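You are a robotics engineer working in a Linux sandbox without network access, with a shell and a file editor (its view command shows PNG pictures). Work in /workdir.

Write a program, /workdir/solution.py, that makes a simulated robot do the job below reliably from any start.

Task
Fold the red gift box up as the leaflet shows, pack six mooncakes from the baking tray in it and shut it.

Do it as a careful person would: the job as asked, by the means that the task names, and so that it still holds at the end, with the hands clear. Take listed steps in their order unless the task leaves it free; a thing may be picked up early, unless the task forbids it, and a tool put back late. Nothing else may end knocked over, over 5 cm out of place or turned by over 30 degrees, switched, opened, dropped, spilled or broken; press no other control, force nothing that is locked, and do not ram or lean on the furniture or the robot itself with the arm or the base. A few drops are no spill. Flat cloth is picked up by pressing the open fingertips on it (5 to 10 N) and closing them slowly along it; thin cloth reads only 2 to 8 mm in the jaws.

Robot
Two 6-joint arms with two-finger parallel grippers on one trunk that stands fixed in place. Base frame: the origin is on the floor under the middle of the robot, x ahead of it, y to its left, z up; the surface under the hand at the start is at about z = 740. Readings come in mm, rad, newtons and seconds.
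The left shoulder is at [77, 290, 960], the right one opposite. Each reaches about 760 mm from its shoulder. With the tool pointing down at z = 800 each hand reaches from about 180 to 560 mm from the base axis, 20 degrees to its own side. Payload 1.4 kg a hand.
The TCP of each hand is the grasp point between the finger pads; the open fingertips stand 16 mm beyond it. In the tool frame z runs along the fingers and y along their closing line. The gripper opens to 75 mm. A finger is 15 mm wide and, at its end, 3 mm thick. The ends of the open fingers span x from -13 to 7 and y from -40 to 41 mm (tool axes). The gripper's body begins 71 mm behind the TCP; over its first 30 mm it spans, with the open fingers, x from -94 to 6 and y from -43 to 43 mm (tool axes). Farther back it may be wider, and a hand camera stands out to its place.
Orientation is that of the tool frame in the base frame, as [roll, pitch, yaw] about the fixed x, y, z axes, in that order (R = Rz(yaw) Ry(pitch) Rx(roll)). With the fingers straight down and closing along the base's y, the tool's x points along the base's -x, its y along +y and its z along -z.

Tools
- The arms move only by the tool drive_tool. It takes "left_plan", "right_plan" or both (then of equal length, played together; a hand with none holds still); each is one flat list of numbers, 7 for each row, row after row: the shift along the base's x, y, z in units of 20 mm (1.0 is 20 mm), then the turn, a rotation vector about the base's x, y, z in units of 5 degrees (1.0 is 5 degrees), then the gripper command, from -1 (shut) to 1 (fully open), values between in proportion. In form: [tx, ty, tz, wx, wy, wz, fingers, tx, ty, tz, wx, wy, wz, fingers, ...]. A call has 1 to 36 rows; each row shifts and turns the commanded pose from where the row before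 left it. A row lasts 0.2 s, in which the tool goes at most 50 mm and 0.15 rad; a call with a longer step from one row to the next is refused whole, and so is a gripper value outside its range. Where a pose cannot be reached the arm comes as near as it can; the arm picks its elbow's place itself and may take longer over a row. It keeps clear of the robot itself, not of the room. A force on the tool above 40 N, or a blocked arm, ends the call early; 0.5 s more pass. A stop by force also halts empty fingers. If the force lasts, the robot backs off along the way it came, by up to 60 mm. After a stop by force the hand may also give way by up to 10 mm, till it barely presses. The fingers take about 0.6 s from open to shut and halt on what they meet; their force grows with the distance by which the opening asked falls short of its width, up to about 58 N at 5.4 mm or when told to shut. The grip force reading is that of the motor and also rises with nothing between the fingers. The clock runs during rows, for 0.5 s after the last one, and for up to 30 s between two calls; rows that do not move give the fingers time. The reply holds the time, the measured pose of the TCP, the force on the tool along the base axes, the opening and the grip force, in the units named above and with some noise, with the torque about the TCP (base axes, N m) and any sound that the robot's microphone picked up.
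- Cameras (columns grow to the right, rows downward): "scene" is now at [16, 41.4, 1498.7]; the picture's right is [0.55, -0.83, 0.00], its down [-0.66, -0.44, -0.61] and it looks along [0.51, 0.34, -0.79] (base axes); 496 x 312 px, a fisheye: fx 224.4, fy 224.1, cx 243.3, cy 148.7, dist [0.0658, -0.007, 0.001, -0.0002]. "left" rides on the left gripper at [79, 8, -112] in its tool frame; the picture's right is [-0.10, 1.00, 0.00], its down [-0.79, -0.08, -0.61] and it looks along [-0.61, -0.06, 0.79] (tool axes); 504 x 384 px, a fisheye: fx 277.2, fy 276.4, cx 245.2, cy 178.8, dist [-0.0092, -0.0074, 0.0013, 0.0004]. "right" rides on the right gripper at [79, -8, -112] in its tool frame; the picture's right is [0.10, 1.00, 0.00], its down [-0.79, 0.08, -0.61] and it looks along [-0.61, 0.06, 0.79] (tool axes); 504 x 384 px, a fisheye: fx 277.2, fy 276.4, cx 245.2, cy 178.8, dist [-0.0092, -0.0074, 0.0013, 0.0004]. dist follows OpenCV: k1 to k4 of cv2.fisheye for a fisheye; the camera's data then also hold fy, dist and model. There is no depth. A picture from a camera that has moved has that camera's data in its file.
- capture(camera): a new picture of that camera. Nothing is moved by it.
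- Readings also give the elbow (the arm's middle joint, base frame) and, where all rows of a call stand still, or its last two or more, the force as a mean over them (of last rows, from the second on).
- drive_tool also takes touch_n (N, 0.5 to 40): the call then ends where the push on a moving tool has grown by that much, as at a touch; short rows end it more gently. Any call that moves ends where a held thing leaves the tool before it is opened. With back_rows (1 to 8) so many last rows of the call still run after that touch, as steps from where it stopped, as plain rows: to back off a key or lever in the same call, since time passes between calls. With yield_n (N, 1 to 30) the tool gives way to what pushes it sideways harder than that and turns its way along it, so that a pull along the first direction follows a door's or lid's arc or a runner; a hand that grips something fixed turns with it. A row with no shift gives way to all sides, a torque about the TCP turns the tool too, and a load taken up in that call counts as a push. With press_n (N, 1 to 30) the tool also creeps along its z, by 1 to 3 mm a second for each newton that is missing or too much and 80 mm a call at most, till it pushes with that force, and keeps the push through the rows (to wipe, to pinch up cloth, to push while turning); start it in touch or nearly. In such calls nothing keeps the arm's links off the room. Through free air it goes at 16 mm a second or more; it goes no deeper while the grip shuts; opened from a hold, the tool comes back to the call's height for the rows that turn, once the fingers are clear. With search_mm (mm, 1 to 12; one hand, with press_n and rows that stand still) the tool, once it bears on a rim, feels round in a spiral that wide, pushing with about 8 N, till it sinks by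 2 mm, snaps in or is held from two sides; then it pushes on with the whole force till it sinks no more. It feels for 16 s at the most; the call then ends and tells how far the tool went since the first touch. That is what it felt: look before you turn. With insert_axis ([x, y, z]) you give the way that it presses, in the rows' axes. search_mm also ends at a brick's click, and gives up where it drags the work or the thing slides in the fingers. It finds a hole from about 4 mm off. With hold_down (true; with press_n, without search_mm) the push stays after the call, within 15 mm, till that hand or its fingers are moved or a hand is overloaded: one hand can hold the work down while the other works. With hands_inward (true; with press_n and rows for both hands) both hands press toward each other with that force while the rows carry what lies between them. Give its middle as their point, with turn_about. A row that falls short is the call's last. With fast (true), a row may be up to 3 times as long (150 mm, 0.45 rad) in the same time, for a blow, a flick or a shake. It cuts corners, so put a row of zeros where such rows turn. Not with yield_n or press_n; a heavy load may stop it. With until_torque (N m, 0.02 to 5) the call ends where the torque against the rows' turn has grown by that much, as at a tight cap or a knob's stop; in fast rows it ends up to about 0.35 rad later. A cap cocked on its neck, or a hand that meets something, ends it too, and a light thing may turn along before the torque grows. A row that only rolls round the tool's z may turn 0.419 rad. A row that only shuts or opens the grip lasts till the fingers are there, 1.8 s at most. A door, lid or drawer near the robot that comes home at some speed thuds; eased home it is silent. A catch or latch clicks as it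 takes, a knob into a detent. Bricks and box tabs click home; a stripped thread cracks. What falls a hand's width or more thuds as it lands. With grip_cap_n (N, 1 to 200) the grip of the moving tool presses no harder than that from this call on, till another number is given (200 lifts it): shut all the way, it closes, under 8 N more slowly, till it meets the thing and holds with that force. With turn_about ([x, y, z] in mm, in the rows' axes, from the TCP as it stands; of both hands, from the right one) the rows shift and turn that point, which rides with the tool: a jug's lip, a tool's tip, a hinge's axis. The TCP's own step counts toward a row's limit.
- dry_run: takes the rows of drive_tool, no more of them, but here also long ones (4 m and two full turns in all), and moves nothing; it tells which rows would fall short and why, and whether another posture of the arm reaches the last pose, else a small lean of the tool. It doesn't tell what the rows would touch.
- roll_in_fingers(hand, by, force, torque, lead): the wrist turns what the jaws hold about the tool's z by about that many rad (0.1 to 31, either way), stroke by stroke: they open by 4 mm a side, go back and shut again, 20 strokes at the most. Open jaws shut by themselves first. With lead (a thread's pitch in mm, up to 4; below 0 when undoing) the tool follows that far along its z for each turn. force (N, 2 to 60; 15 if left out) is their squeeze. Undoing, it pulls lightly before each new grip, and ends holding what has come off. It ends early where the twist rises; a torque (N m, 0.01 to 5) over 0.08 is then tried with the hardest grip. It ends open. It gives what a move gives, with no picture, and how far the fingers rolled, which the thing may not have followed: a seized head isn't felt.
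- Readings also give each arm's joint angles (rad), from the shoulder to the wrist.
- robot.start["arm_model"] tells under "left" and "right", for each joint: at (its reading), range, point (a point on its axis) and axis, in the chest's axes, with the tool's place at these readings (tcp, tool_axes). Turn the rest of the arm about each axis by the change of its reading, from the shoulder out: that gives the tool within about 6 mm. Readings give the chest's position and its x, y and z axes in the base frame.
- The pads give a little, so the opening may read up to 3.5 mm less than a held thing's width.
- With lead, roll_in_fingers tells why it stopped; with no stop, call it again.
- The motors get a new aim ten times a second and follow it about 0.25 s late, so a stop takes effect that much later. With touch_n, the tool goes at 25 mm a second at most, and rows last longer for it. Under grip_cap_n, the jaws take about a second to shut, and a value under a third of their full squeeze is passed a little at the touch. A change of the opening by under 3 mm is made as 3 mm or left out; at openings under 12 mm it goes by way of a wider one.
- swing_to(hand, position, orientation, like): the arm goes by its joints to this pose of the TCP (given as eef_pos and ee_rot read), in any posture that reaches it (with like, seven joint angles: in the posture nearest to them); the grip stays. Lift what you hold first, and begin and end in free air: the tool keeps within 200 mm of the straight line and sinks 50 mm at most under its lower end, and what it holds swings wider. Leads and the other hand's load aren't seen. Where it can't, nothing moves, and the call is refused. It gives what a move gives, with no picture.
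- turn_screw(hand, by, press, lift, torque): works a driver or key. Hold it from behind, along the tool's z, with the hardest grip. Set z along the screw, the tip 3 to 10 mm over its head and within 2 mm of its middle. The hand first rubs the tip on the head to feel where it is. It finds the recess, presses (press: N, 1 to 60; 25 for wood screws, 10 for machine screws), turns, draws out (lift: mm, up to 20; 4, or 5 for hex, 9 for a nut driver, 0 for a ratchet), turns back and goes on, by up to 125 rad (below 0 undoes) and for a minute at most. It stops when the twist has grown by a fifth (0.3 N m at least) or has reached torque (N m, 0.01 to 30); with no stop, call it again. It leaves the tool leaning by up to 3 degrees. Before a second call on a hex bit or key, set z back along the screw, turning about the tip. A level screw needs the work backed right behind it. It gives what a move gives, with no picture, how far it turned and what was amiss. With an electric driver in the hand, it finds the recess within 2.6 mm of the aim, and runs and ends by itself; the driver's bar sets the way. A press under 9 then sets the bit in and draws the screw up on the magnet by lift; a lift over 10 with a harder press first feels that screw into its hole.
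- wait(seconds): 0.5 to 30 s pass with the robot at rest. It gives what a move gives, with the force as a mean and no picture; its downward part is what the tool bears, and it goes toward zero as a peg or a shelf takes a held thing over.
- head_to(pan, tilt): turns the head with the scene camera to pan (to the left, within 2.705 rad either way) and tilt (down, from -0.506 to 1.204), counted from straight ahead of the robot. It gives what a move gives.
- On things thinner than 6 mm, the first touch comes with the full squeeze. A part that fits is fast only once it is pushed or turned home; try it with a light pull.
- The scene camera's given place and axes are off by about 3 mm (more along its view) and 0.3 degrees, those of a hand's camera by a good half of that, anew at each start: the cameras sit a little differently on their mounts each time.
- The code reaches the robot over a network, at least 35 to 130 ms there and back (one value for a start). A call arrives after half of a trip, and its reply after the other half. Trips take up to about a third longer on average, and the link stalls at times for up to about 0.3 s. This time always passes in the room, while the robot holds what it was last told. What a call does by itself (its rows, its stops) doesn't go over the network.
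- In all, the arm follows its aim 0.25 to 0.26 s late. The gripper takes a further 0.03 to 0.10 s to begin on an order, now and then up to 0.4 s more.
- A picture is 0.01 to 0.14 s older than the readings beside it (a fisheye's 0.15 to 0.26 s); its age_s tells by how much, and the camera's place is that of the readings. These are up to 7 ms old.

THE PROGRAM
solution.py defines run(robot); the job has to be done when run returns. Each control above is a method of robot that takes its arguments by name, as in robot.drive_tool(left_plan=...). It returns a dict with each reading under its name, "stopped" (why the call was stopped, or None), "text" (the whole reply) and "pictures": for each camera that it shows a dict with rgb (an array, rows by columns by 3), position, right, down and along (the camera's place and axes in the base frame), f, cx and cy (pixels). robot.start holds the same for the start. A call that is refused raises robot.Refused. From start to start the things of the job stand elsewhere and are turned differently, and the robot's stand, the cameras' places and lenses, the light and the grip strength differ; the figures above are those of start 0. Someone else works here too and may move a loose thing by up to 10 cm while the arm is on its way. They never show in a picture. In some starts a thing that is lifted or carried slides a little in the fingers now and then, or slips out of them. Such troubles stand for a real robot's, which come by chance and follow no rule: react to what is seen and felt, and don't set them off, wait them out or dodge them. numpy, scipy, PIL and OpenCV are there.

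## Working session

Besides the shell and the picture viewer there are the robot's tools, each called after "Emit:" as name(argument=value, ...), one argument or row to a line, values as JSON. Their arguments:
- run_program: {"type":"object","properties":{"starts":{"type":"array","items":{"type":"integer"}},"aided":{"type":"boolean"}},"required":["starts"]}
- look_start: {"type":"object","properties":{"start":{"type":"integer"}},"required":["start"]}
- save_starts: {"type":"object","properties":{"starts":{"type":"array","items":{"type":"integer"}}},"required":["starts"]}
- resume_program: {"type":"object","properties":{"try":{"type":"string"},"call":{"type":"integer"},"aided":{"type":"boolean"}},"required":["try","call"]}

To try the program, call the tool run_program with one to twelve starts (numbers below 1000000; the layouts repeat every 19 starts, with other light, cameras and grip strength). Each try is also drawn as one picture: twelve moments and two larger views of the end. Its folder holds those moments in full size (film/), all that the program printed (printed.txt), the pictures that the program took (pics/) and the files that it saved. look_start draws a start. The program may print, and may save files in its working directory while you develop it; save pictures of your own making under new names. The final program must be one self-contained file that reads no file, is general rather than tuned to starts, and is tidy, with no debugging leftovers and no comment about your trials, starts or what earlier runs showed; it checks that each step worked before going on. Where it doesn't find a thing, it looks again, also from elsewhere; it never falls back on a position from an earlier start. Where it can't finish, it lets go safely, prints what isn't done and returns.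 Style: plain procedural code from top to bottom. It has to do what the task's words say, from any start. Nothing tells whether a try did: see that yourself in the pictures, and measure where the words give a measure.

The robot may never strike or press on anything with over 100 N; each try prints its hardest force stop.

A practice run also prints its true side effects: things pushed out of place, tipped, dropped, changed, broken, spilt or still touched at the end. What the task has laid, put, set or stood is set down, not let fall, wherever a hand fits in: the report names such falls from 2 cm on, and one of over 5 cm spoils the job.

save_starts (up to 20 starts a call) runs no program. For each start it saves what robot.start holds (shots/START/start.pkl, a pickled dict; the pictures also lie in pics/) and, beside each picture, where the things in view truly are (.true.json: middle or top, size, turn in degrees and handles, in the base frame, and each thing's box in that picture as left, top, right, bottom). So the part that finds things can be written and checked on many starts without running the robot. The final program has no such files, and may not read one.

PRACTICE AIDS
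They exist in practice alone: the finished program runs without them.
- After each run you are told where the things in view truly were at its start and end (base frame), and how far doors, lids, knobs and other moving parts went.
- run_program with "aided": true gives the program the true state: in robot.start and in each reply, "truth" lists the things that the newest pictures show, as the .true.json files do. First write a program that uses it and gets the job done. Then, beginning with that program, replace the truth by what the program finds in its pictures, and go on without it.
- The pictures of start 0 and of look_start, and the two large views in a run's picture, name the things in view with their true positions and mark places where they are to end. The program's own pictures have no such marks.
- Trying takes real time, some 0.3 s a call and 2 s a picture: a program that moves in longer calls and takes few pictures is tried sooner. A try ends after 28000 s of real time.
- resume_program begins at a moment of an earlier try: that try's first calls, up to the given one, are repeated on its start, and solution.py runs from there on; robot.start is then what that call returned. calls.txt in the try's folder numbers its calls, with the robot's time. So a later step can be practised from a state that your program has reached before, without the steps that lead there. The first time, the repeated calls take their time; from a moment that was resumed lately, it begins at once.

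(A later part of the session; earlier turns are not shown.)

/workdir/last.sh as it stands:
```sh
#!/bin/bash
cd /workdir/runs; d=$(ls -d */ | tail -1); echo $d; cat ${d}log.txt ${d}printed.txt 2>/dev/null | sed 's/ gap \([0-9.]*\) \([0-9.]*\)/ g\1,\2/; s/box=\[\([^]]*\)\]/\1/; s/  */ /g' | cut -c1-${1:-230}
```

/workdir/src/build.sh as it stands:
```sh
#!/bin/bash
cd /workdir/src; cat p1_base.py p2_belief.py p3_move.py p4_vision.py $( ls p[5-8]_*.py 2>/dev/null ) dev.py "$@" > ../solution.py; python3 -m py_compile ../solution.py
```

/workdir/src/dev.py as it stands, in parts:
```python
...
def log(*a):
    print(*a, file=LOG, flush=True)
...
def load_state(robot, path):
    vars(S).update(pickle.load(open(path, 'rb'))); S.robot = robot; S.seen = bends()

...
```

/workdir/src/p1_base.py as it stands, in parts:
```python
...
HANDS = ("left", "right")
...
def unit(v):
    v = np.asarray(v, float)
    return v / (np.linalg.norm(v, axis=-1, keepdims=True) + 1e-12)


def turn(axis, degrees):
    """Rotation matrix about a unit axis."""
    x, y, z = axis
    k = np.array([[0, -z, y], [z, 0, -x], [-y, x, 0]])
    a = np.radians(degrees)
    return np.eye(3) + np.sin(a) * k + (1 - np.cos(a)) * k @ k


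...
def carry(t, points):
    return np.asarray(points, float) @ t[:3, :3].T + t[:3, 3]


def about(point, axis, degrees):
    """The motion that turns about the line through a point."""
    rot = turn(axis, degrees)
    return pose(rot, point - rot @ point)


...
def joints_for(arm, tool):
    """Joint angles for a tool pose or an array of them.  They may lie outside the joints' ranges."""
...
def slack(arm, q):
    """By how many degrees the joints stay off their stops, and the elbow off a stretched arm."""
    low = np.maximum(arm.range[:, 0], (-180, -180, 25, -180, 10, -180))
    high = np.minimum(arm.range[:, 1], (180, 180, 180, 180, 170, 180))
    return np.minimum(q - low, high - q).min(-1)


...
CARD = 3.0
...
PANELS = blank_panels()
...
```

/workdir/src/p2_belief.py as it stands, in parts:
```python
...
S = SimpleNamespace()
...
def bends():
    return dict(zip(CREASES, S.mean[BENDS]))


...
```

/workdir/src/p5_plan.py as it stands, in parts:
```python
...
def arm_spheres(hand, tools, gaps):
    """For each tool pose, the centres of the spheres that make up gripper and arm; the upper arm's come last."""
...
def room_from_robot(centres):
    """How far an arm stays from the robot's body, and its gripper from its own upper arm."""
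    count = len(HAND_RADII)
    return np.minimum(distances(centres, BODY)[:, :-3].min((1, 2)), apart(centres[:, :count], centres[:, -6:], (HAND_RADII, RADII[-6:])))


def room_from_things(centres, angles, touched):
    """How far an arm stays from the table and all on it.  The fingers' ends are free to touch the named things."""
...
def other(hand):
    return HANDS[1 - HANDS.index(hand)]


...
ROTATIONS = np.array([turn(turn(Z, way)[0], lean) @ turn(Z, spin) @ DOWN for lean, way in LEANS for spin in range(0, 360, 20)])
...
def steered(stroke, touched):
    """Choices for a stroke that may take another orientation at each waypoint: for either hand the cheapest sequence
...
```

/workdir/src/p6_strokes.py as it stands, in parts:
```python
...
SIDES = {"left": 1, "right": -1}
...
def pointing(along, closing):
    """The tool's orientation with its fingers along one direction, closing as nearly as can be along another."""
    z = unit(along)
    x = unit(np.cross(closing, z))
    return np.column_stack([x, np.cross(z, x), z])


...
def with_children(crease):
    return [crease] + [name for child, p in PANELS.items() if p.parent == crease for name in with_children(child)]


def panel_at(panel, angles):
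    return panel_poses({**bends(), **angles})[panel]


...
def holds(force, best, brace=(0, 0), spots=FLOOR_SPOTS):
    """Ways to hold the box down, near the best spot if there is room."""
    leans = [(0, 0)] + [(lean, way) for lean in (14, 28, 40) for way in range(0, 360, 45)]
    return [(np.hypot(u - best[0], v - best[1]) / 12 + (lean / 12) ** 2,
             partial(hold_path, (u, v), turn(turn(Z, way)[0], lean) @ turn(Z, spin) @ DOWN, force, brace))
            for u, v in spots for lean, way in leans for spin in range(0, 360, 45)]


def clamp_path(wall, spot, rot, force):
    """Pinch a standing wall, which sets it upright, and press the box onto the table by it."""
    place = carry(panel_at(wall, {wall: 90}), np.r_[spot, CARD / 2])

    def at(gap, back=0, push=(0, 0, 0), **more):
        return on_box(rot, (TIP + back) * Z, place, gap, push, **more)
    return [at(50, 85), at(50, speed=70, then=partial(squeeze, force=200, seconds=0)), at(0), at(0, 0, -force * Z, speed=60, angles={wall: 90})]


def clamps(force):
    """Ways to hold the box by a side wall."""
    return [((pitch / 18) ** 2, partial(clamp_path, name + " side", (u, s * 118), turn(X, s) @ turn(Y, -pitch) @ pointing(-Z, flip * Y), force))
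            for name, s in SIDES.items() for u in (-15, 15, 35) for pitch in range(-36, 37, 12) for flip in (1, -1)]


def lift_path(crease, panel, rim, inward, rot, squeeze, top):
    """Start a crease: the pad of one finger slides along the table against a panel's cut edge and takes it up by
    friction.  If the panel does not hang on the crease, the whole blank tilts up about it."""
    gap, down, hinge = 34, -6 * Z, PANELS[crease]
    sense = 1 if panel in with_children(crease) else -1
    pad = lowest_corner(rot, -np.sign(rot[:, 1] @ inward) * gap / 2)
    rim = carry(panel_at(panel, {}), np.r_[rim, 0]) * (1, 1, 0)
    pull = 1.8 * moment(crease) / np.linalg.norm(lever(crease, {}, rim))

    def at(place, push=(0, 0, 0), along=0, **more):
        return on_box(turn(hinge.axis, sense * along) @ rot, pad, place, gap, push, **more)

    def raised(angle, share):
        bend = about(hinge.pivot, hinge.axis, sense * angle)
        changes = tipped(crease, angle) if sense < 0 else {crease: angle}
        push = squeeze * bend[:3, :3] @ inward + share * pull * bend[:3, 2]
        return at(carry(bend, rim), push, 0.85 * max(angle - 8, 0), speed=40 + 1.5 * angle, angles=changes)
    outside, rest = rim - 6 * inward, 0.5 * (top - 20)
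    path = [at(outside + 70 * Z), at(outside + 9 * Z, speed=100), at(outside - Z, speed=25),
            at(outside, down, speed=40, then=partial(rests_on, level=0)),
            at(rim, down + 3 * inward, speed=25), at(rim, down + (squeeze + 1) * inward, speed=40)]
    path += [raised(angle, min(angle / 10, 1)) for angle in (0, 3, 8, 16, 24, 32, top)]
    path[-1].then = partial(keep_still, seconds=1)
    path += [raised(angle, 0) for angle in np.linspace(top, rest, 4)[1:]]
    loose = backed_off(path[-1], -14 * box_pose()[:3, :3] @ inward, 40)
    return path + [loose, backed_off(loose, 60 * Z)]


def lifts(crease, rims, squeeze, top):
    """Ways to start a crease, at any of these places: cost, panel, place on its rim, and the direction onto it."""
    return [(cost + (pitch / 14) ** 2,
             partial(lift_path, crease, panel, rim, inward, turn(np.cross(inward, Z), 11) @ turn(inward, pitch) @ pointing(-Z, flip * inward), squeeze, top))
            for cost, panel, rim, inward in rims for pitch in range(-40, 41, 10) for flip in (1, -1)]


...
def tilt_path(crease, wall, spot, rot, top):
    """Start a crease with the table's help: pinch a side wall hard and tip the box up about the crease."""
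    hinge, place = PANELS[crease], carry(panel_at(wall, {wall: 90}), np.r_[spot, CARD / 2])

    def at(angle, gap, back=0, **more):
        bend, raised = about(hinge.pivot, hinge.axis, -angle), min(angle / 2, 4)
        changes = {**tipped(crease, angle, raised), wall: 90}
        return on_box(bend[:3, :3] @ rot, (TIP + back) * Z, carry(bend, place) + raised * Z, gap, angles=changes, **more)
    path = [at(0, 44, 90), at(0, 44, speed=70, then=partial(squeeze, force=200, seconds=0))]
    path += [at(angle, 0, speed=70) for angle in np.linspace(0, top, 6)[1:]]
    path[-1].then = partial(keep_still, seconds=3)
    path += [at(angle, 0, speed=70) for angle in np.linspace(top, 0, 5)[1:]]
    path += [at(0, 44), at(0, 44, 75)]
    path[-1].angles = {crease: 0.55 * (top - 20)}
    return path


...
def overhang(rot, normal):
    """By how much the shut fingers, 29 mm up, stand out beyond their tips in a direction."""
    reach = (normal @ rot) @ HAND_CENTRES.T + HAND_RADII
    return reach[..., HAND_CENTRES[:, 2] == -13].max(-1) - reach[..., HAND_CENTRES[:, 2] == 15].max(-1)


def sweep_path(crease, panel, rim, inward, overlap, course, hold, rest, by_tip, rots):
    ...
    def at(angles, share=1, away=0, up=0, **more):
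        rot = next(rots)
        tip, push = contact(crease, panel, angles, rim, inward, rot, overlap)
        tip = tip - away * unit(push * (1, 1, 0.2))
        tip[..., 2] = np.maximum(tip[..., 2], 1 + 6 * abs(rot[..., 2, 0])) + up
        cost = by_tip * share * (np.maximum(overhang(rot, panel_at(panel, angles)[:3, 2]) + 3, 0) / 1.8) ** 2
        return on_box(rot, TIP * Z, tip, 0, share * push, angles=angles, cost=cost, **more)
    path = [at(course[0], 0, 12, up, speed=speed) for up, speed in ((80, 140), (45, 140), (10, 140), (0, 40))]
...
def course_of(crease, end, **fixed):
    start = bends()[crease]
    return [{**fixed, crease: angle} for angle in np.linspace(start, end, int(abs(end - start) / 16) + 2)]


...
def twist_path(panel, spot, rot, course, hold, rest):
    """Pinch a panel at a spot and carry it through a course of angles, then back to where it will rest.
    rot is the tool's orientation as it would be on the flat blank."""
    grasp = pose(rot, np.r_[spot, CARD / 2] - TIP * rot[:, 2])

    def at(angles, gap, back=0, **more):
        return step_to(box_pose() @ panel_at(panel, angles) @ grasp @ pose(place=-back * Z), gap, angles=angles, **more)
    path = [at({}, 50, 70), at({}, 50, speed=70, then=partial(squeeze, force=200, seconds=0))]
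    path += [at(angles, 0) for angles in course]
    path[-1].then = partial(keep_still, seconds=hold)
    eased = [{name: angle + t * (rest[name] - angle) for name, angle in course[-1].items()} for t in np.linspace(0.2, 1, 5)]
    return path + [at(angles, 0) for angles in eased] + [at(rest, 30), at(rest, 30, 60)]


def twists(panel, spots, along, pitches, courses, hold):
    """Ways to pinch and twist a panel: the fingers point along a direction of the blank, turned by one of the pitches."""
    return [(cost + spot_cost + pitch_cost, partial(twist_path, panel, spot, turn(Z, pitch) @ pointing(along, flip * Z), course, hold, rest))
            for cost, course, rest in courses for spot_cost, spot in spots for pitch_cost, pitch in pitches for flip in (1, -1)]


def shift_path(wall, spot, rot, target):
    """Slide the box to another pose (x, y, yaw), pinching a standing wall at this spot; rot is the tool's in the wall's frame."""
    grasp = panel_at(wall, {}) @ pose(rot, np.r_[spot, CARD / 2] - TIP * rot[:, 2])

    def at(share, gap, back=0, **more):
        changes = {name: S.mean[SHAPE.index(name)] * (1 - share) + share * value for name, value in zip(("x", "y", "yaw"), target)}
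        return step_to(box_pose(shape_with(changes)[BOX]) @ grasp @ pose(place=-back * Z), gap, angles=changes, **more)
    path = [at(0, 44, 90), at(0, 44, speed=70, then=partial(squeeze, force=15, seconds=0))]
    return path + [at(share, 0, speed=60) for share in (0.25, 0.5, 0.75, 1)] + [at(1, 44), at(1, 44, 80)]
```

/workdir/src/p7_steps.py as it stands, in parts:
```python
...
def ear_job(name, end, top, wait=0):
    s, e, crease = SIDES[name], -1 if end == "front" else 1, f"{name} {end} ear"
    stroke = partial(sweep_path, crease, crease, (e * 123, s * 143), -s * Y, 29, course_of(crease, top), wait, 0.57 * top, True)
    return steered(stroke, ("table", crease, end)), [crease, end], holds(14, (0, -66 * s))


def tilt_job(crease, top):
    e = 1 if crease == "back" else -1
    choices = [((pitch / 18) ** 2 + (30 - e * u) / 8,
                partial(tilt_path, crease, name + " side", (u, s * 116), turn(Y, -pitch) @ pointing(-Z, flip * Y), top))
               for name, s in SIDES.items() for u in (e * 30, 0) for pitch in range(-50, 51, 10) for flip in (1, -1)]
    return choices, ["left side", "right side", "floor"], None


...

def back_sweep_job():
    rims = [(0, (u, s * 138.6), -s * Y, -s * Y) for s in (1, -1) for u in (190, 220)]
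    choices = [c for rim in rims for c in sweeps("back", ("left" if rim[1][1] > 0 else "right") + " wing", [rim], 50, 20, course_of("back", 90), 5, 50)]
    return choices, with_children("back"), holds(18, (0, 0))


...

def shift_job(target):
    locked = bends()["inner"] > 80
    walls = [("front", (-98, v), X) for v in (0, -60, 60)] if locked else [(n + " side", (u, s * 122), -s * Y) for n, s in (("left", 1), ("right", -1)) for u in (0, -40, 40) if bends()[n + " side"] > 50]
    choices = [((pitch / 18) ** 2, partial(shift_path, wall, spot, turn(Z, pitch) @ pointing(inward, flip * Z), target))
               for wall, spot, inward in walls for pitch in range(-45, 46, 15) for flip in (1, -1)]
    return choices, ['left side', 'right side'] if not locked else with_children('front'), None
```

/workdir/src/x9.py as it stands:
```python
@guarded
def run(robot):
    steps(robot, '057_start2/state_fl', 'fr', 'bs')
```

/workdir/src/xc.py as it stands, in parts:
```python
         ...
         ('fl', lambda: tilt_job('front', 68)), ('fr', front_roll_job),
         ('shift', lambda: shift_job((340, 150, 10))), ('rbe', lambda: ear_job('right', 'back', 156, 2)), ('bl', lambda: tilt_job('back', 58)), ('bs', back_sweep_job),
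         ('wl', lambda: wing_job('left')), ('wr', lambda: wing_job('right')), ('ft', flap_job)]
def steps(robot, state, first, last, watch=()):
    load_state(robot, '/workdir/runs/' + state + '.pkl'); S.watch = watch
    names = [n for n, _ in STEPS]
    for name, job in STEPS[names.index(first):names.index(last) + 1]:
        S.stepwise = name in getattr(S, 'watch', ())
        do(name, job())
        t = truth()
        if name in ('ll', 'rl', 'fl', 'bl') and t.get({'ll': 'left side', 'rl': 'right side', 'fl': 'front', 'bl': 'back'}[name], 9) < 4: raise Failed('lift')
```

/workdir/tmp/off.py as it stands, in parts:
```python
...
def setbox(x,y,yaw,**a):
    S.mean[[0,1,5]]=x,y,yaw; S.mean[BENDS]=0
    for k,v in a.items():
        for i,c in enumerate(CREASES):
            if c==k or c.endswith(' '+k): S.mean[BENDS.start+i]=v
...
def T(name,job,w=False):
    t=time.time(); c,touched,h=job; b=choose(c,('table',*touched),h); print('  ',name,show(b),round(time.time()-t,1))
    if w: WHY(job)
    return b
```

```bash
cd /workdir/src; python3 - <<'EOF'
s=open('p6_strokes.py').read()
s=s.replace('''        cost = by_tip * share * (np.maximum(overhang(rot, panel_at(panel, angles)[:3, 2]) + 3, 0) / 1.8) ** 2
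''','''        normal = panel_at(panel, angles)[:3, 2]
        askew = np.degrees(np.arccos(np.clip(unit(push) @ normal, -1, 1)))
        cost = share * (np.maximum(overhang(rot, normal) + 3, 0) / 1.8 if by_tip else askew / 10) ** 2
''')
open('p6_strokes.py','w').write(s)
s=open('p7_steps.py').read()
a=s.index("def back_sweep_job("); b=s.index("def shift_job(")
s=s[:a]+'''def lid_spots(s):
    return [(u, v * s) for u in (145, 185, 225) for v in (-60, -10, 40, 75)]


def wing_lift_job(name):
    s, crease = SIDES[name], name + " wing"
    rims = [(abs(u - 200) / 20, crease, (u, s * 138.6), -s * Y) for u in (188, 210, 235)]
    return lifts(crease, rims, 7, 40), with_children("back"), holds(18, (200, 40 * s), (0, 2 * s), lid_spots(s))


def wing_sweep_job(name, top=165):
    s, crease = SIDES[name], name + " wing"
    stroke = partial(sweep_path, crease, crease, (192, s * 138.6), -s * Y, 12, course_of(crease, top), 5, 0.57 * top, False)
    return steered(stroke, ("table", crease, "lid")), [crease, "lid"], holds(18, (200, -10 * s), (0, 2 * s), lid_spots(s))


def back_sweep_job():
    choices = []
    for s in (1, -1):
        stroke = partial(sweep_path, "back", "flap", (285, s * 88), -s * Y, 24, course_of("back", 94), 4, 48, False)
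        choices += steered(stroke, ("table", *with_children("back")))
    return choices, with_children("back"), holds(18, (0, 0))


'''+s[b:]
open('p7_steps.py','w').write(s)
EOF
./build.sh xc.py x9.py; cat > ../tmp/t4.py <<'EOF'
exec(open('/workdir/tmp/off.py').read())
for p in eval(sys.argv[1]):
    print(p)
    base=dict(side=90,ear=90,front=90,top=90,inner=90)
    for n in HANDS:
        setbox(*p,**base); T(n+' lift',wing_lift_job(n))
        setbox(*p,**base,wing=15); T(n+' sweep',wing_sweep_job(n))
    setbox(*p,**base,wing=92)
    for top in (58,50,42):
        if T(f'tilt{top}',tilt_job('back',top))[1]: break
    setbox(*p,**base,back=10,wing=92); T('bs',back_sweep_job())
EOF
cd ../tmp; (OMP_NUM_THREADS=1 python3 t4.py "[(345,150,10),(315,130,5)]" > o1.txt 2>&1 &) ; OMP_NUM_THREADS=1 python3 t4.py "[(330,150,-15),(330,120,30)]" > o2.txt 2>&1; sleep 5; cat o1.txt o2.txt | cut -c1-200
```

```text
Traceback (most recent call last):
  File "/workdir/tmp/t4.py", line 1, in <module>
    exec(open('/workdir/tmp/off.py').read())
    ~~~~^^^^^^^^^^^^^^^^^^^^^^^^^^^^^^^^^^^^
  File "<string>", line 3, in <module>
  File "<string>", line 1490, in <module>
NameError: name 'flap_job' is not defined. Did you mean: 'ear_job'?
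Traceback (most recent call last):
  File "/workdir/tmp/t4.py", line 1, in <module>
    exec(open('/workdir/tmp/off.py').read())
    ~~~~^^^^^^^^^^^^^^^^^^^^^^^^^^^^^^^^^^^^
  File "<string>", line 3, in <module>
  File "<string>", line 1490, in <module>
NameError: name 'flap_job' is not defined. Did you mean: 'ear_job'?
```

```bash
cd /workdir/src; python3 - <<'EOF'
s=open('xc.py').read()
a=s.index("('bl', lambda"); b=s.index("def steps(")
s=s[:a]+"""
         ('lwl', lambda: wing_lift_job('left')), ('lws', lambda: wing_sweep_job('left')), ('rwl', lambda: wing_lift_job('right')), ('rws', lambda: wing_sweep_job('right')),
         ('bl', lambda: tilt_job('back', 46)), ('bs', back_sweep_job)]
"""+s[b:]
open('xc.py','w').write(s)
EOF
./build.sh xc.py x9.py; cd ../tmp; (OMP_NUM_THREADS=1 python3 t4.py "[(345,150,10),(315,130,5)]" > o1.txt 2>&1 &) ; OMP_NUM_THREADS=1 python3 t4.py "[(330,150,-15),(330,120,30)]" > o2.txt 2>&1; sleep 5; cat o1.txt o2.txt | cut -c1-200
```

```text
(345, 150, 10)
   left lift   16 lift l (188, 138.6) z[-0.  -0.2 -1. ]x[-1. -0.  0.] hold ((145, -60),) z[ 0.3  0.3 -0.9]x[-0.7  0.7  0. ] 1.1
   left sweep   13 sweep l (192, 138.6) z[ 0.  -0.2 -1. ]x[-0.5 -0.9  0.2] hold ((145, -60),) z[ 0.3  0.3 -0.9]x[-0.7  0.7  0. ] 0.8
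   right lift NONE 1.5
   right sweep    6 sweep r (192, -138.6) z[ 0.3  0.2 -0.9]x[ 0.5 -0.9 -0. ] hold ((185, 10),) z[ 0.  -0.2 -1. ]x[-1. -0. -0.] 1.7
   tilt58 NONE 0.2
   tilt50 NONE 0.3
   tilt42    8 tilt l (30, 116) z[ 0.2 -0.  -1. ]x[-1.  -0.  -0.2] 0.2
   bs   16 sweep l (285, 88) z[ 0.2 -0.3 -0.9]x[ 0.1 -0.9  0.3] hold ((-42, 0),) z[ 0.   0.2 -1. ]x[-0.  -1.  -0.2] 0.5
(315, 130, 5)
   left lift   10 lift l (210, 138.6) z[-0.  -0.2 -1. ]x[-1. -0.  0.] hold ((185, -10),) z[ 0.3  0.3 -0.9]x[-0.7  0.7  0. ] 0.8
   left sweep   10 sweep l (192, 138.6) z[ 0.  -0.2 -1. ]x[-0.5 -0.9  0.2] hold ((145, -60),) z[ 0.2  0.2 -1. ]x[-0.7  0.7  0. ] 0.5
   right lift NONE 2.4
   right sweep    5 sweep r (192, -138.6) z[ 0.2  0.1 -1. ]x[-0.5  0.9 -0. ] hold ((185, 10),) z[ 0.2 -0.2 -1. ]x[-1.  -0.  -0.2] 2.4
   tilt58 NONE 0.3
   tilt50 NONE 0.4
   tilt42   12 tilt l (30, 116) z[ 0. -0. -1.]x[-1.  0. -0.] 0.4
   bs   16 sweep r (285, -88) z[ 0.5  0.5 -0.8]x[-0.5  0.8  0.2] hold ((-42, 0),) z[ 0.  -0.2 -1. ]x[ 0.   1.  -0.2] 2.1
(330, 150, -15)
   left lift   11 lift l (188, 138.6) z[ 0.2 -0.2 -1. ]x[-1.  -0.  -0.2] hold ((185, -60),) z[ 0.   0.2 -1. ]x[-0.7  0.7  0.2] 0.7
   left sweep    9 sweep l (192, 138.6) z[ 0.  0. -1.]x[ 0.2 -1.   0. ] hold ((145, -60),) z[ 0.2  0.2 -1. ]x[ 0.7 -0.7 -0. ] 0.6
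   right lift   20 lift r (188, -138.6) z[ 0.5  0.2 -0.9]x[-0.9  0.1 -0.5] hold ((185, 60),) z[ 0.5  0.  -0.9]x[-0.6 -0.7 -0.3] 8.8
   right sweep    4 sweep r (192, -138.6) z[ 0.   0.2 -1. ]x[-0.8  0.6  0.1] hold ((185, 10),) z[ 0.2 -0.2 -1. ]x[-1.  -0.  -0.2] 0.2
   tilt58 NONE 0.3
   tilt50   18 tilt l (30, 116) z[ 0.3 -0.  -0.9]x[-0.9  0.  -0.3] 0.4
   bs   23 sweep l (285, 88) z[ 0.4 -0.2 -0.9]x[-0.2 -1.   0.2] hold ((0, -66),) z[ 0.   0.2 -1. ]x[ 0.7 -0.7 -0.2] 8.1
(330, 120, 30)
   left lift   20 lift l (210, 138.6) z[-0.  -0.2 -1. ]x[-1.  0.  0.] hold ((145, 40),) z[ 0.5  0.5 -0.8]x[-0.7  0.7  0. ] 1.6
   left sweep   20 sweep l (192, 138.6) z[ 0.  -0.2 -1. ]x[-0.5 -0.9  0.2] hold ((185, -60),) z[ 0.6  0.  -0.8]x[-0.5  0.7 -0.5] 1.3
   right lift NONE 0.1
   right sweep   10 sweep r (192, -138.6) z[ 0.4  0.3 -0.9]x[ 0.2 -1.  -0.2] hold ((185, 10),) z[ 0.  -0.2 -1. ]x[-1. -0. -0.] 1.9
   tilt58   21 tilt l (30, -116) z[ 0.5 -0.  -0.9]x[-0.9 -0.  -0.5] 0.4
   bs   29 sweep l (285, 88) z[ 0.  -0.2 -1. ]x[-0.5  0.9 -0.2] hold ((-42, -66),) z[ 0.  0. -1.]x[-0. -1.  0.] 1.1
```

```bash
cd /workdir/tmp; cat > t6.py <<'EOF'
exec(open('/workdir/tmp/off.py').read())
base=dict(side=90,ear=90,front=90,top=90,inner=90)
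for p in [(345,150,10),(315,130,5),(320,140,-5)]:
    setbox(*p,**base); T('r lift',wing_lift_job('right'),True)
    j=wing_lift_job('right'); T('nohold',(j[0],j[1],None))
    setbox(*p,**base,wing=92); T('tilt',tilt_job('back',55),True)
EOF
OMP_NUM_THREADS=1 python3 t6.py | cut -c1-250
```

```text
   r lift NONE 1.5
      left [('J3-', 36, -17), ('J6-', 14, -26), ('right side/cam@11', 3, 1), ('ok right side/cam@4', 1, 16)]
      right [('J3-', 43, -17), ('J6-', 10, -38), ('J4+', 1, -276)]
   nohold    5 lift l (188, -138.6) z[ 0.5  0.2 -0.9]x[-0.9  0.1 -0.5] 0.1
   tilt NONE 0.3
      left [('J4+', 53, -1), ('J6-', 22, -19), ('plateaim@12', 4, -2), ('J3-', 4, -25), ('J3+', 2, -3), ('plateaim@0', 2, -35), ('plateaim@1', 1, -20)]
      right [('J3-', 57, -29), ('J4+', 25, -49), ('J6-', 6, -29)]
   r lift NONE 2.5
      left [('J3-', 33, -19), ('J6-', 16, -25), ('right side/cam@11', 3, 1), ('ok right side/cam@4', 2, 16)]
      right [('J3-', 38, -4), ('J6-', 13, -32), ('right side/cam@11', 3, 1)]
   nohold    5 lift l (210, -138.6) z[ 0.5  0.2 -0.9]x[-0.9  0.1 -0.5] 0.1
   tilt NONE 0.3
      left [('J4+', 53, -5), ('J6-', 25, -18), ('plateaim@12', 3, -35), ('plateaim@1', 2, -14), ('J3+', 2, -5), ('plateaim@0', 2, -35), ('plateaim@2', 1, -36)]
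      right [('J3-', 54, -21), ('J4+', 25, -36), ('J6-', 7, -22), ('plateaim@0', 2, -35)]
   r lift   22 lift r (188, -138.6) z[ 0.5  0.2 -0.9]x[-0.9  0.1 -0.5] hold ((185, 60),) z[ 0.  -0.2 -1. ]x[-0.7 -0.7  0.2] 7.4
      left [('J3-', 31, -3), ('J6-', 18, -34), ('right side/cam@11', 3, 1), ('ok right side/cam@4', 2, 16)]
      right [('J3-', 37, -18), ('J6-', 13, -22), ('right side/cam@11', 3, 1), ('ok right side/cam@4', 1, 16)]
   nohold    5 lift l (210, -138.6) z[ 0.5  0.2 -0.9]x[-0.9  0.1 -0.5] 0.1
   tilt NONE 0.3
      left [('J4+', 54, -12), ('J6-', 22, -28), ('plateaim@12', 5, -2), ('J3+', 2, -7), ('plateaim@0', 2, -35), ('J4-', 1, -151), ('plateaim@1', 1, -20), ('J2-', 1, -121)]
      right [('J3-', 49, -12), ('J4+', 30, -4), ('J6-', 7, -11), ('plateaim@0', 2, -35)]
```

```bash
cd /workdir/src; python3 - <<'EOF'
s=open('p6_strokes.py').read()
a=s.index("def twists("); b=s.index("def shift_path(")
s=s[:a]+s[b:]
s=s.replace('''    hinge, place = PANELS[crease], carry(panel_at(wall, {wall: 90}), np.r_[spot, CARD / 2])

    def at(angle, gap, back=0, **more):
        bend, raised = about(hinge.pivot, hinge.axis, -angle), min(angle / 2, 4)''','''    hinge, place = PANELS[crease], carry(panel_at(wall, {wall: 90}), np.r_[spot, CARD / 2 + 3.5 * (wall == "front")])

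    def at(angle, gap, back=0, **more):
        bend, raised = about(hinge.pivot, hinge.axis, -angle), min(angle / 4, 5)''')
s=s.replace("path = [at({}, 50, 70), at({}, 50, speed=70,","path = [at(course[0], 50, 70), at(course[0], 50, speed=70,")
s=s.replace("    path += [at(angles, 0) for angles in course]\n","    path += [at(angles, 0) for angles in course[1:]]\n")
open('p6_strokes.py','w').write(s)
s=open('p7_steps.py').read()
a=s.index("def wing_lift_job("); b=s.index("def wing_sweep_job(")
s=s[:a]+'''def wing_tilt_job(name):
    s, crease, choices = SIDES[name], name + " wing", []
    for top in (75, 60, 48):
        for flip in (1, -1):
            for pitch in range(-45, 46, 15):
                cost = (75 - top) / 3 + (pitch / 25) ** 2
                choices += [(cost, partial(tilt_path, crease, "front", (-95, v), turn(X, pitch) @ pointing(-Z, flip * X), top)) for v in (0, -45, 45)]
                choices += [(cost + 3, partial(tilt_path, crease, other(name) + " side", (u, -s * 116), turn(Y, pitch) @ pointing(-Z, flip * Y), top)) for u in (-20, 20)]
    return choices, ["left side", "right side", "floor", *with_children("front"), "left front ear", "right front ear"], None


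'''+s[b:]
a=s.index("def back_sweep_job("); b=s.index("def shift_job(")
s=s[:a]+'''def back_job():
    choices = []
    for name, s in SIDES.items():
        wing = name + " wing"
        for top in (90, 78, 66):
            course = course_of("back", top, **{wing: 90})
            choices += [((90 - top) / 2 + (pitch / 20) ** 2 + (225 - u) / 15, partial(twist_path, wing, (u, s * 114), turn(Z, s * pitch) @ pointing(-s * Y, flip * Z), course, 3, {"back": 0.55 * (top - 12), wing: 90}))
                        for u in (185, 205, 225) for pitch in range(-20, 41, 10) for flip in (1, -1)]
    return choices, with_children("back"), holds(15, (0, 0))


'''+s[b:]
open('p7_steps.py','w').write(s)
s=open('xc.py').read()
s=s.replace("wing_lift_job","wing_tilt_job").replace("('bl', lambda: tilt_job('back', 46)), ('bs', back_sweep_job)","('bs', back_job)")
open('xc.py','w').write(s)
EOF
./build.sh xc.py x9.py; cat > ../tmp/t4.py <<'EOF'
exec(open('/workdir/tmp/off.py').read())
for p in eval(sys.argv[1]):
    print(p)
    base=dict(side=90,ear=90,front=90,top=90,inner=90)
    for n in HANDS:
        setbox(*p,**base); b=T(n+' tilt',wing_tilt_job(n)); print('      top',b[2] and b[2].args[-1])
        setbox(*p,**base,wing=25); T(n+' sweep',wing_sweep_job(n))
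    setbox(*p,**base,wing=92); b=T('back',back_job()); print('      top',b[2] and b[2].args[-1])
EOF
cd ../tmp; (OMP_NUM_THREADS=1 python3 t4.py "[(345,150,10),(315,130,5),(400,160,5)]" > o1.txt 2>&1 &) ; OMP_NUM_THREADS=1 python3 t4.py "[(330,150,-15),(330,120,30),(350,150,45)]" > o2.txt 2>&1; sleep 5; cat o1.txt o2.txt | cut -c1-200
```

```text
(345, 150, 10)
   left tilt   11 tilt l (-95, 45) z[ 0.  -0.4 -0.9]x[ 0.   0.9 -0.4] 0.6
      top 48
   left sweep   13 sweep l (192, 138.6) z[ 0.  -0.2 -1. ]x[-0.5 -0.9  0.2] hold ((145, -60),) z[ 0.3  0.3 -0.9]x[-0.7  0.7  0. ] 0.8
   right tilt   10 tilt r (-95, -45) z[-0.   0.4 -0.9]x[-0.  -0.9 -0.4] 0.5
      top 48
   right sweep    6 sweep r (192, -138.6) z[ 0.3  0.2 -0.9]x[ 0.5 -0.9 -0. ] hold ((185, 10),) z[ 0.  -0.2 -1. ]x[-1. -0. -0.] 1.8
   back   24 twist l (225, 114) z[ 0.4 -0.  -0.9]x[-0.9  0.  -0.4] hold ((0, 0),) z[ 0.2  0.2 -1. ]x[-0.7  0.7  0. ] 1.2
      top {'back': 29.700000000000003, 'left wing': 90}
(315, 130, 5)
   left tilt   19 tilt l (-95, 0) z[-0.  -0.2 -1. ]x[-0.   1.  -0.2] 0.9
      top 48
   left sweep   10 sweep l (192, 138.6) z[ 0.  -0.2 -1. ]x[-0.5 -0.9  0.2] hold ((145, -60),) z[ 0.2  0.2 -1. ]x[-0.7  0.7  0. ] 0.6
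   right tilt   16 tilt r (-95, -45) z[ 0.   0.4 -0.9]x[ 0.  -0.9 -0.4] 0.9
      top 48
   right sweep    5 sweep r (192, -138.6) z[ 0.2  0.1 -1. ]x[-0.5  0.9 -0. ] hold ((185, 10),) z[ 0.2 -0.2 -1. ]x[-1.  -0.  -0.2] 2.5
   back   33 twist l (225, 114) z[ 0.4 -0.  -0.9]x[-0.9 -0.  -0.4] hold ((0, -66),) z[ 0.   0.2 -1. ]x[-0.7 -0.7 -0.2] 1.9
      top {'back': 29.700000000000003, 'left wing': 90}
(400, 160, 5)
   left tilt   11 tilt l (-95, 45) z[-0.  -0.2 -1. ]x[-0.  -1.   0.2] 0.4
      top 60
   left sweep   20 sweep l (192, 138.6) z[ 0.2 -0.1 -1. ]x[-0.5 -0.9 -0. ] hold ((145, -60),) z[ 0.5  0.5 -0.8]x[-0.7  0.7  0. ] 1.1
   right tilt   10 tilt r (-95, -45) z[ 0.   0.4 -0.9]x[ 0.  -0.9 -0.4] 0.5
      top 48
   right sweep   12 sweep r (192, -138.6) z[ 0.5  0.5 -0.8]x[-0.5  0.8  0.2] hold ((185, 60),) z[ 0.2 -0.2 -1. ]x[-0.7 -0.7 -0. ] 1.7
   back NONE 1.0
      top None
(330, 150, -15)
   left tilt    7 tilt l (-95, 45) z[-0.  -0.2 -1. ]x[-0.  -1.   0.2] 0.3
      top 60
   left sweep    9 sweep l (192, 138.6) z[ 0.  0. -1.]x[ 0.2 -1.   0. ] hold ((145, -60),) z[ 0.2  0.2 -1. ]x[ 0.7 -0.7 -0. ] 0.6
   right tilt   25 tilt l (-95, 0) z[ 0.  -0.3 -0.9]x[-0.   0.9 -0.3] 0.9
      top 48
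   right sweep    6 sweep r (192, -138.6) z[-0.2  0.5 -0.9]x[-0.5  0.7  0.5] hold ((185, 10),) z[ 0.2  0.  -1. ]x[-0.7 -0.7 -0.2] 2.3
   back   35 twist l (225, 114) z[ 0.4 -0.  -0.9]x[-0.9 -0.  -0.4] hold ((0, -66),) z[ 0.   0.2 -1. ]x[-0.7 -0.7 -0.2] 1.8
      top {'back': 29.700000000000003, 'left wing': 90}
(330, 120, 30)
   left tilt NONE 0.7
      top None
   left sweep   20 sweep l (192, 138.6) z[ 0.  -0.2 -1. ]x[-0.5 -0.9  0.2] hold ((185, -60),) z[ 0.6  0.  -0.8]x[-0.5  0.7 -0.5] 1.3
   right tilt   13 tilt r (-95, -45) z[ 0.   0.2 -1. ]x[-0.  -1.  -0.2] 0.6
      top 60
   right sweep   10 sweep r (192, -138.6) z[ 0.5  0.1 -0.9]x[ 0.2 -1.  -0. ] hold ((185, 10),) z[ 0.  -0.2 -1. ]x[-1. -0. -0.] 2.0
   back   25 twist l (225, 114) z[ 0.3 -0.  -1. ]x[-1.  -0.  -0.3] hold ((-42, 0),) z[ 0.   0.2 -1. ]x[-1.  0.  0.] 1.6
      top {'back': 36.300000000000004, 'left wing': 90}
(350, 150, 45)
   left tilt NONE 0.8
      top None
   left sweep NONE 1.2
   right tilt   11 tilt r (-95, -45) z[ 0.  -0.1 -1. ]x[-0.   1.  -0.1] 0.4
      top 60
   right sweep NONE 1.2
   back   25 twist l (225, 114) z[ 0.1 -0.  -1. ]x[-1.  -0.  -0.1] hold ((0, 0),) z[ 0.3  0.3 -0.9]x[-0.9  0.1 -0.3] 3.8
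      top {'back': 36.300000000000004, 'left wing': 90}
```

```bash
cd /workdir/src; ./build.sh xc.py x9.py; cat > ../sum.sh <<'EOF'
#!/bin/bash
cd /workdir; d=${2:-$(ls -d runs/* | tail -1)}; echo $d; grep -E "PLAN|DRY|^wait|STATE|cheat|look scene|Error|Failed|stop|blocked|force|line |heard|left the tool|NOTE" $d/log.txt | sed 's/box=\[\([^]]*\)\]/\1/; s/ cam \[[^]]*\]//; s/  */ /g; s/\[ /[/g; s/\. / /g' | cut -c1-230 | tail -${1:-70}
EOF
```

```text
(no output)
```

Emit:
resume_program(
  try="057_start2",
  call=130,
  aided=true,
)

```text
start 2: the program ran to its end; ended at 435 s after 44 calls; force stops 0; side effects: none; picture: runs/064_start2/film.png
truly, at the start (base frame, mm): red gift box middle [438.0, 181.0, 741.0], turned -72.0 degrees; mooncake middle [402.0, -154.0, 756.0], turned 135.0 degrees; red gift box inside top [439.0, 182.0, 743.0], turned -72.0 degrees; mooncake middle [322.0, -145.0, 756.0], turned 101.0 degrees; mooncake middle [410.0, -74.0, 756.0], turned 118.0 degrees; mooncake middle [330.0, -66.0, 756.0], turned 84.0 degrees; mooncake middle [489.0, -82.0, 756.0], turned 152.0 degrees; mooncake middle [481.0, -162.0, 756.0], turned 169.0 degrees; baking tray middle [406.0, -114.0, 746.0], turned -96.0 degrees; red gift box inner wall middle [289.0, 133.0, 741.0], turned to -0.0 degrees (shut 90.0, open 0.0); red gift box wall top middle [315.0, 142.0, 741.0], turned to -0.0 degrees (shut 90.0, open 0.0); red gift box front wall middle [341.0, 150.0, 741.0], turned to -0.0 degrees (shut 90.0, open 0.0); red gift box right front ear middle [379.0, 30.0, 741.0], turned to -0.0 degrees (shut 90.0, open 0.0); red gift box left front ear middle [302.0, 270.0, 741.0], turned to -0.0 degrees (shut 90.0, open 0.0);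 red gift box right side middle [476.0, 61.0, 741.0], turned to 0.0 degrees (shut 90.0, open 0.0); yellow t-shirt middle [616.0, -312.0, 752.0], its own corners (two of the hem, then the upper outer ends) [[491.0, -241.0, 742.0], [504.0, -238.0, 752.0], [592.0, -322.0, 756.0], [597.0, -338.0, 745.0]], the middle of its top edge [518.0, -383.0, 749.0], 25% lying open
truly, at the end (base frame, mm): red gift box middle [348.0, 149.0, 742.0], turned -80.0 degrees; mooncake middle [402.0, -154.0, 756.0], turned 135.0 degrees; red gift box inside top [350.0, 149.0, 743.0], turned -80.0 degrees; mooncake middle [322.0, -145.0, 756.0], turned 101.0 degrees; mooncake middle [410.0, -74.0, 756.0], turned 118.0 degrees; mooncake middle [330.0, -66.0, 756.0], turned 84.0 degrees; mooncake middle [489.0, -82.0, 756.0], turned 152.0 degrees; mooncake middle [481.0, -162.0, 756.0], turned 169.0 degrees; red gift box left side middle [330.0, 248.0, 766.0], turned to 91.3 degrees (shut 90.0, open 0.0); red gift box left back ear middle [408.0, 234.0, 765.0], turned to 88.7 degrees (shut 90.0, open 0.0); red gift box wall top middle [275.0, 136.0, 791.0], turned to 80.9 degrees (shut 90.0, open 0.0); baking tray middle [406.0, -114.0, 746.0], turned -96.0 degrees; red gift box inner wall middle [279.0, 137.0, 768.0], turned to 98.1 degrees (shut 90.0, open 0.0); red gift box front wall middle [272.0, 135.0, 766.0], turned to 89.5 degrees (shut 90.0, open 0.0); red gift box left lid wing middle [525.0, 297.0, 742.0], turned to 1.3 degrees (shut 90.0, open 0.0); red gift box back wall middle [448.0, 166.0, 742.0], turned to -0.0 degrees (shut 90.0, open 0.0)
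truly, parts that move: red gift box inner wall turns from 90 (shut) to 0 (open) degrees: -0 at the start, -0 to 107.8 on the way, 98.1 at the end; red gift box wall top turns from 90 (shut) to 0 (open) degrees: -0 at the start, -0 to 98.1 on the way, 80.9 at the end; red gift box front wall turns from 90 (shut) to 0 (open) degrees: -0 at the start, -0 to 91.1 on the way, 89.5 at the end; red gift box right front ear turns from 90 (shut) to 0 (open) degrees: -0 at the start, -0 to 98.7 on the way, 89.6 at the end; red gift box left front ear turns from 90 (shut) to 0 (open) degrees: -0 at the start, -0 to 105.8 on the way, 89.6 at the end; red gift box right side turns from 90 (shut) to 0 (open) degrees: 0 at the start, 0 to 91 on the way, 88.8 at the end; red gift box left side turns from 90 (shut) to 0 (open) degrees: 73.3 at the start, 73.3 to 91.4 on the way, 91.3 at the end; red gift box left back ear turns from 90 (shut) to 0 (open) degrees: 88.7 at the start, 88.7 to 88.7 on the way, 88.7 at the end
```

```bash
/workdir/sum.sh; /workdir/last.sh 170 | sed -n '/#151/,/#162/p'
```

```text
runs/064_start2
PLAN 7 lock r z[-0 0.4 -0.9]x[0 -0.9 -0.4] hold ('left side', (-15, 118)) z[0 0 -1.]x[-1 0 0.]
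#157 t=392 r tip [-71.3 -26.4 57.1] e [1.7 1.6 3.1] [90, 90, 90] F [-2.8 -1.9 23.2] gap 0.0 45.8 | 438 178 742 17 0 ls=91 top=81 inner=98 front=90 lfe=90 rs=89 ['heard: click, click']
wait 438 178 742 17 0 ls=91 top=81 inner=98 front=90 lfe=90 rs=89
 cheat top 90 80.9
 cheat inner 90 98.2
 cheat left front ear 95 89.6
 cheat right side 83 88.8
#164 look scene n=356 ok=0.99 chi=2 box [432.8 183.2 17.5] rfe=85 | 437 178 742 17 0
STATE fr after call 164
PLAN 4 shift l (-98, 0) z[-0 0 -1.]x[0 1 0.]
 cheat right front ear 86 89.6
#173 look scene n=387 ok=0.99 chi=2 box [342.6 152.5 10.4] | 348 149 742 10 0
STATE shift after call 173
PLAN NONE
 File "solution.py", line 1477, in run
 File "solution.py", line 1504, in run
 File "solution.py", line 1499, in steps
 File "solution.py", line 1473, in do
 File "solution.py", line 1288, in carry_out
 raise Failed("no pose of the hands fits")
<run_path>.Failed: no pose of the hands fits
#151 t=381 r tip [-60.5 -21. 42.1] e [5.6 7. 2.8] [90, 90, 30] F [-0.6 -0.3 6.8] g28.1,7.4 | 438 178 741 17 0 ls=91 top=98 inner=20 front=91 rfe=94 rs=91 
 gain 1.04 [-0. 0. -6.6]
#152 t=383 r tip [-61.4 -24. 7.2] e [ 5.1 4. -2.8] [90, 90, 60] F [0.9 1.2 8.6] g28.1,6.9 | 438 178 741 17 0 ls=91 inner=58 front=90 top=98 lfe=92 rs=91 
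#153 t=385 r tip [-69.8 -25.7 6.1] e [-3.3 2.3 -3.9] [90, 90, 60] F [-3.3 -0.6 12.6] g8.4,60.0 | 438 178 741 17 0 ls=91 front=90 inner=108 top=72 lfe=90 rs=88 
#154 t=387 r tip [-75.2 -26.3 6.1] e [-8.7 1.7 -3.9] [90, 90, 60] F [-0. 1.3 12.8] g20.2,0.0 | 438 178 741 17 0 ls=91 front=90 inner=103 top=77 lfe=90 rs=89 
#155 t=389 r tip [-74.6 -27.4 63.9] e [-1.6 0.6 -4.1] [90, 90, 90] F [ 1.1 -0.5 -1.7] g30.0,0.2 | 438 178 741 17 0 ls=91 top=78 inner=101 front=90 lfe=90 rs=89 
#156 t=390 r tip [-75.2 -27.5 65. ] e [-2.2 0.5 -3. ] [90, 90, 90] F [-1. -1.9 -1.2] g0.0,45.6 | 438 178 741 17 0 ls=91 top=79 inner=100 front=90 lfe=90 rs=89 
#157 t=392 r tip [-71.3 -26.4 57.1] e [1.7 1.6 3.1] [90, 90, 90] F [-2.8 -1.9 23.2] g0.0,45.8 | 438 178 742 17 0 ls=91 top=81 inner=98 front=90 lfe=90 rs=89 ['heard: clic
wait 438 178 742 17 0 ls=91 top=81 inner=98 front=90 lfe=90 rs=89
#159 t=395 r tip [-74.6 -27.8 77.8] e [-1.6 0.2 -7.2] [90, 90, 90] F [ 0.2 -0.8 -2. ] g0.0,45.5 | 438 178 741 17 0 ls=91 top=81 lfe=90 inner=98 front=90 rs=89 
#160 t=398 l tip [-14.4 98.3 101.6] e [ 0.8 -1.3 -1.4] [] F [ 0.8 0.2 -1.3] g50.0,0.0 | 437 178 742 17 0 top=81 inner=98 front=90 lfe=90 rs=89 
 cheat top 90 80.9
 cheat inner 90 98.2
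 cheat left front ear 95 89.6
 cheat right side 83 88.8
#161 look right n=85 ok=1.00 chi=3 box [433.1 183.3 17.6] | 437 178 742 17 0 top=81 inner=98 front=90
#162 t=403 r tip [-280.2 -437.8 242.9] e [-1.1 1.6 -1.1] [] F [ 1.9 -0.5 1.2] g74.8,0.0 | 437 178 742 17 0 
```

```bash
cd /workdir/tmp; cat >> off.py <<'EOF'
def load(p): load_state(Fake,'/workdir/runs/'+p+'.pkl')
def why_steered(stroke,touched):
    stages=stroke(repeat(ROTATIONS))
    for hand in HANDS:
        arm=S.arm[hand]; out=[]
        for point in stages:
            spare = slack(arm, joints_for(arm, point.tool)); own = point.cost + (1 + ROTATIONS[:, 2, 2]) * 25
            index = np.flatnonzero((spare > 7) & (own < 30))
            if len(index)==0: out.append(f'0/{(spare>7).sum()}'); continue
            centres = arm_spheres(hand, point.tool[index], point.gap)
            room = np.minimum(room_from_things(centres, point.angles, touched), room_from_robot(centres) - 12)
            out.append(f'{(room>3).sum()}/{len(index)}')
        print('    ',hand,' '.join(out))
EOF
cat > t6.py <<'EOF'
exec(open('/workdir/tmp/off.py').read())
load('064_start2/state_shift'); print(S.mean[:20])
j=ear_job('right','back',156,2); print(len(j[0])); T('rbe',j,True); T('nohold',(j[0],j[1],None))
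crease='right back ear'
why_steered(partial(sweep_path, crease, crease, (123, -143), Y, 29, course_of(crease, 156), 2, 0.57 * 156, True),('table',crease,'back'))
EOF
OMP_NUM_THREADS=1 python3 t6.py | cut -c1-250
```

```text
[342.6 152.5 740.    0.    0.   10.4  90.1  80.9  98.2   0.3  -0.3  -0.2  92.4  88.   89.9   0.3  90.9  88.6  -0.    0.1]
4
   rbe NONE 4.3
      left [('ok floor/tip@11', 2, 10), ('ok floor/tip@18', 1, 9), ('ok floor/tip@13', 1, 9)]
      right [('J3-', 4, -68)]
   nohold    8 sweep l (123, -143) z[ 0.2  0.1 -1. ]x[-0.9 -0.3 -0.2] 0.1
     left 473/473 497/497 468/513 439/516 160/227 119/173 121/162 140/162 176/196 207/232 209/259 209/291 203/312 215/325 213/330 213/330 455/751 463/742 474/715 549/683 655/660 628/628
     right 344/344 364/364 298/374 259/376 162/240 111/167 95/138 79/108 62/90 41/62 21/38 7/11 0/371 21/23 56/88 56/88 269/419 260/371 244/341 243/300 289/289 276/276
```

```bash
cd /workdir/src; python3 - <<'EOF'
s=open('p6_strokes.py').read()
s=s.replace('''    place = carry(panel_at(wall, {wall: 90}), np.r_[spot, CARD / 2])

    def at(gap, back=0, push''','''    place = in_wall(wall, spot)

    def at(gap, back=0, push''')
s=s.replace('''carry(panel_at(wall, {wall: 90}), np.r_[spot, CARD / 2 + 3.5 * (wall == "front")])''','in_wall(wall, spot)')
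s=s.replace('''def clamp_path(''','''def in_wall(wall, spot):
    """The middle of an upright wall's thickness at a spot of the blank.  The front wall is double."""
    return carry(panel_at(wall, {wall: 90}), np.r_[spot, CARD / 2 + 3.5 * (wall == "front")])


def wall_grips(walls, pitches):
    """Ways to pinch one of these upright walls from above: cost, wall, spot and the tool's orientation."""
    grips = []
    for wall in walls:
        s = SIDES.get(wall.split()[0], 0)
        spots, across = ([(u, s * 118) for u in (-35, -10, 15, 35)], Y) if s else ([(-94, v) for v in (-60, -20, 20, 60)], X)
        grips += [((pitch / 18) ** 2, wall, spot, turn(across, pitch) @ pointing(-Z, flip * across)) for spot in spots for pitch in pitches for flip in (1, -1)]
    return grips


def standing_walls():
    angles = bends()
    return [name + " side" for name in SIDES if angles[name + " side"] > 60] + ["front"] * int(angles["top"] + angles["inner"] > 170)


def clamp_path(''')
a=s.index("def clamps("); b=s.index("def lift_path(")
s=s[:a]+'''def clamps(force):
    """Ways to hold the box by a wall."""
    return [(cost, partial(clamp_path, wall, spot, rot, force)) for cost, wall, spot, rot in wall_grips(standing_walls(), range(-36, 37, 12))]


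'''+s[b:]
open('p6_strokes.py','w').write(s)
s=open('p7_steps.py').read()
s=s.replace("[crease, end], holds(14, (0, -66 * s))","[crease, end], holds(14, (0, -66 * s)) + [(cost + 6, hold) for cost, hold in clamps(8)]")
open('p7_steps.py','w').write(s)
EOF
cat > x9.py <<'EOF'
@guarded
def run(robot):
    steps(robot, '064_start2/state_shift', 'rbe', 'bs')
EOF
./build.sh xc.py x9.py; cd ../tmp; OMP_NUM_THREADS=1 python3 t6.py | cut -c1-250 | head -3
```

```text
[342.6 152.5 740.    0.    0.   10.4  90.1  80.9  98.2   0.3  -0.3  -0.2  92.4  88.   89.9   0.3  90.9  88.6  -0.    0.1]
4
   rbe NONE 4.8
```

```bash
cd /workdir/src; sed -i 's/(spare > 7) & (own < 30)/(spare > 7) \& (own < 45)/' p5_plan.py; ./build.sh xc.py x9.py; cd ../tmp; OMP_NUM_THREADS=1 python3 t6.py | cut -c1-250 | head -3
```

```text
[342.6 152.5 740.    0.    0.   10.4  90.1  80.9  98.2   0.3  -0.3  -0.2  92.4  88.   89.9   0.3  90.9  88.6  -0.    0.1]
8
   rbe   25 sweep r (123, -143) z[ 0.2  0.5 -0.9]x[-0.5  0.8  0.3] hold ((0, 66),) z[ 0.  -0.2 -1. ]x[-1. -0. -0.] 13.3
```

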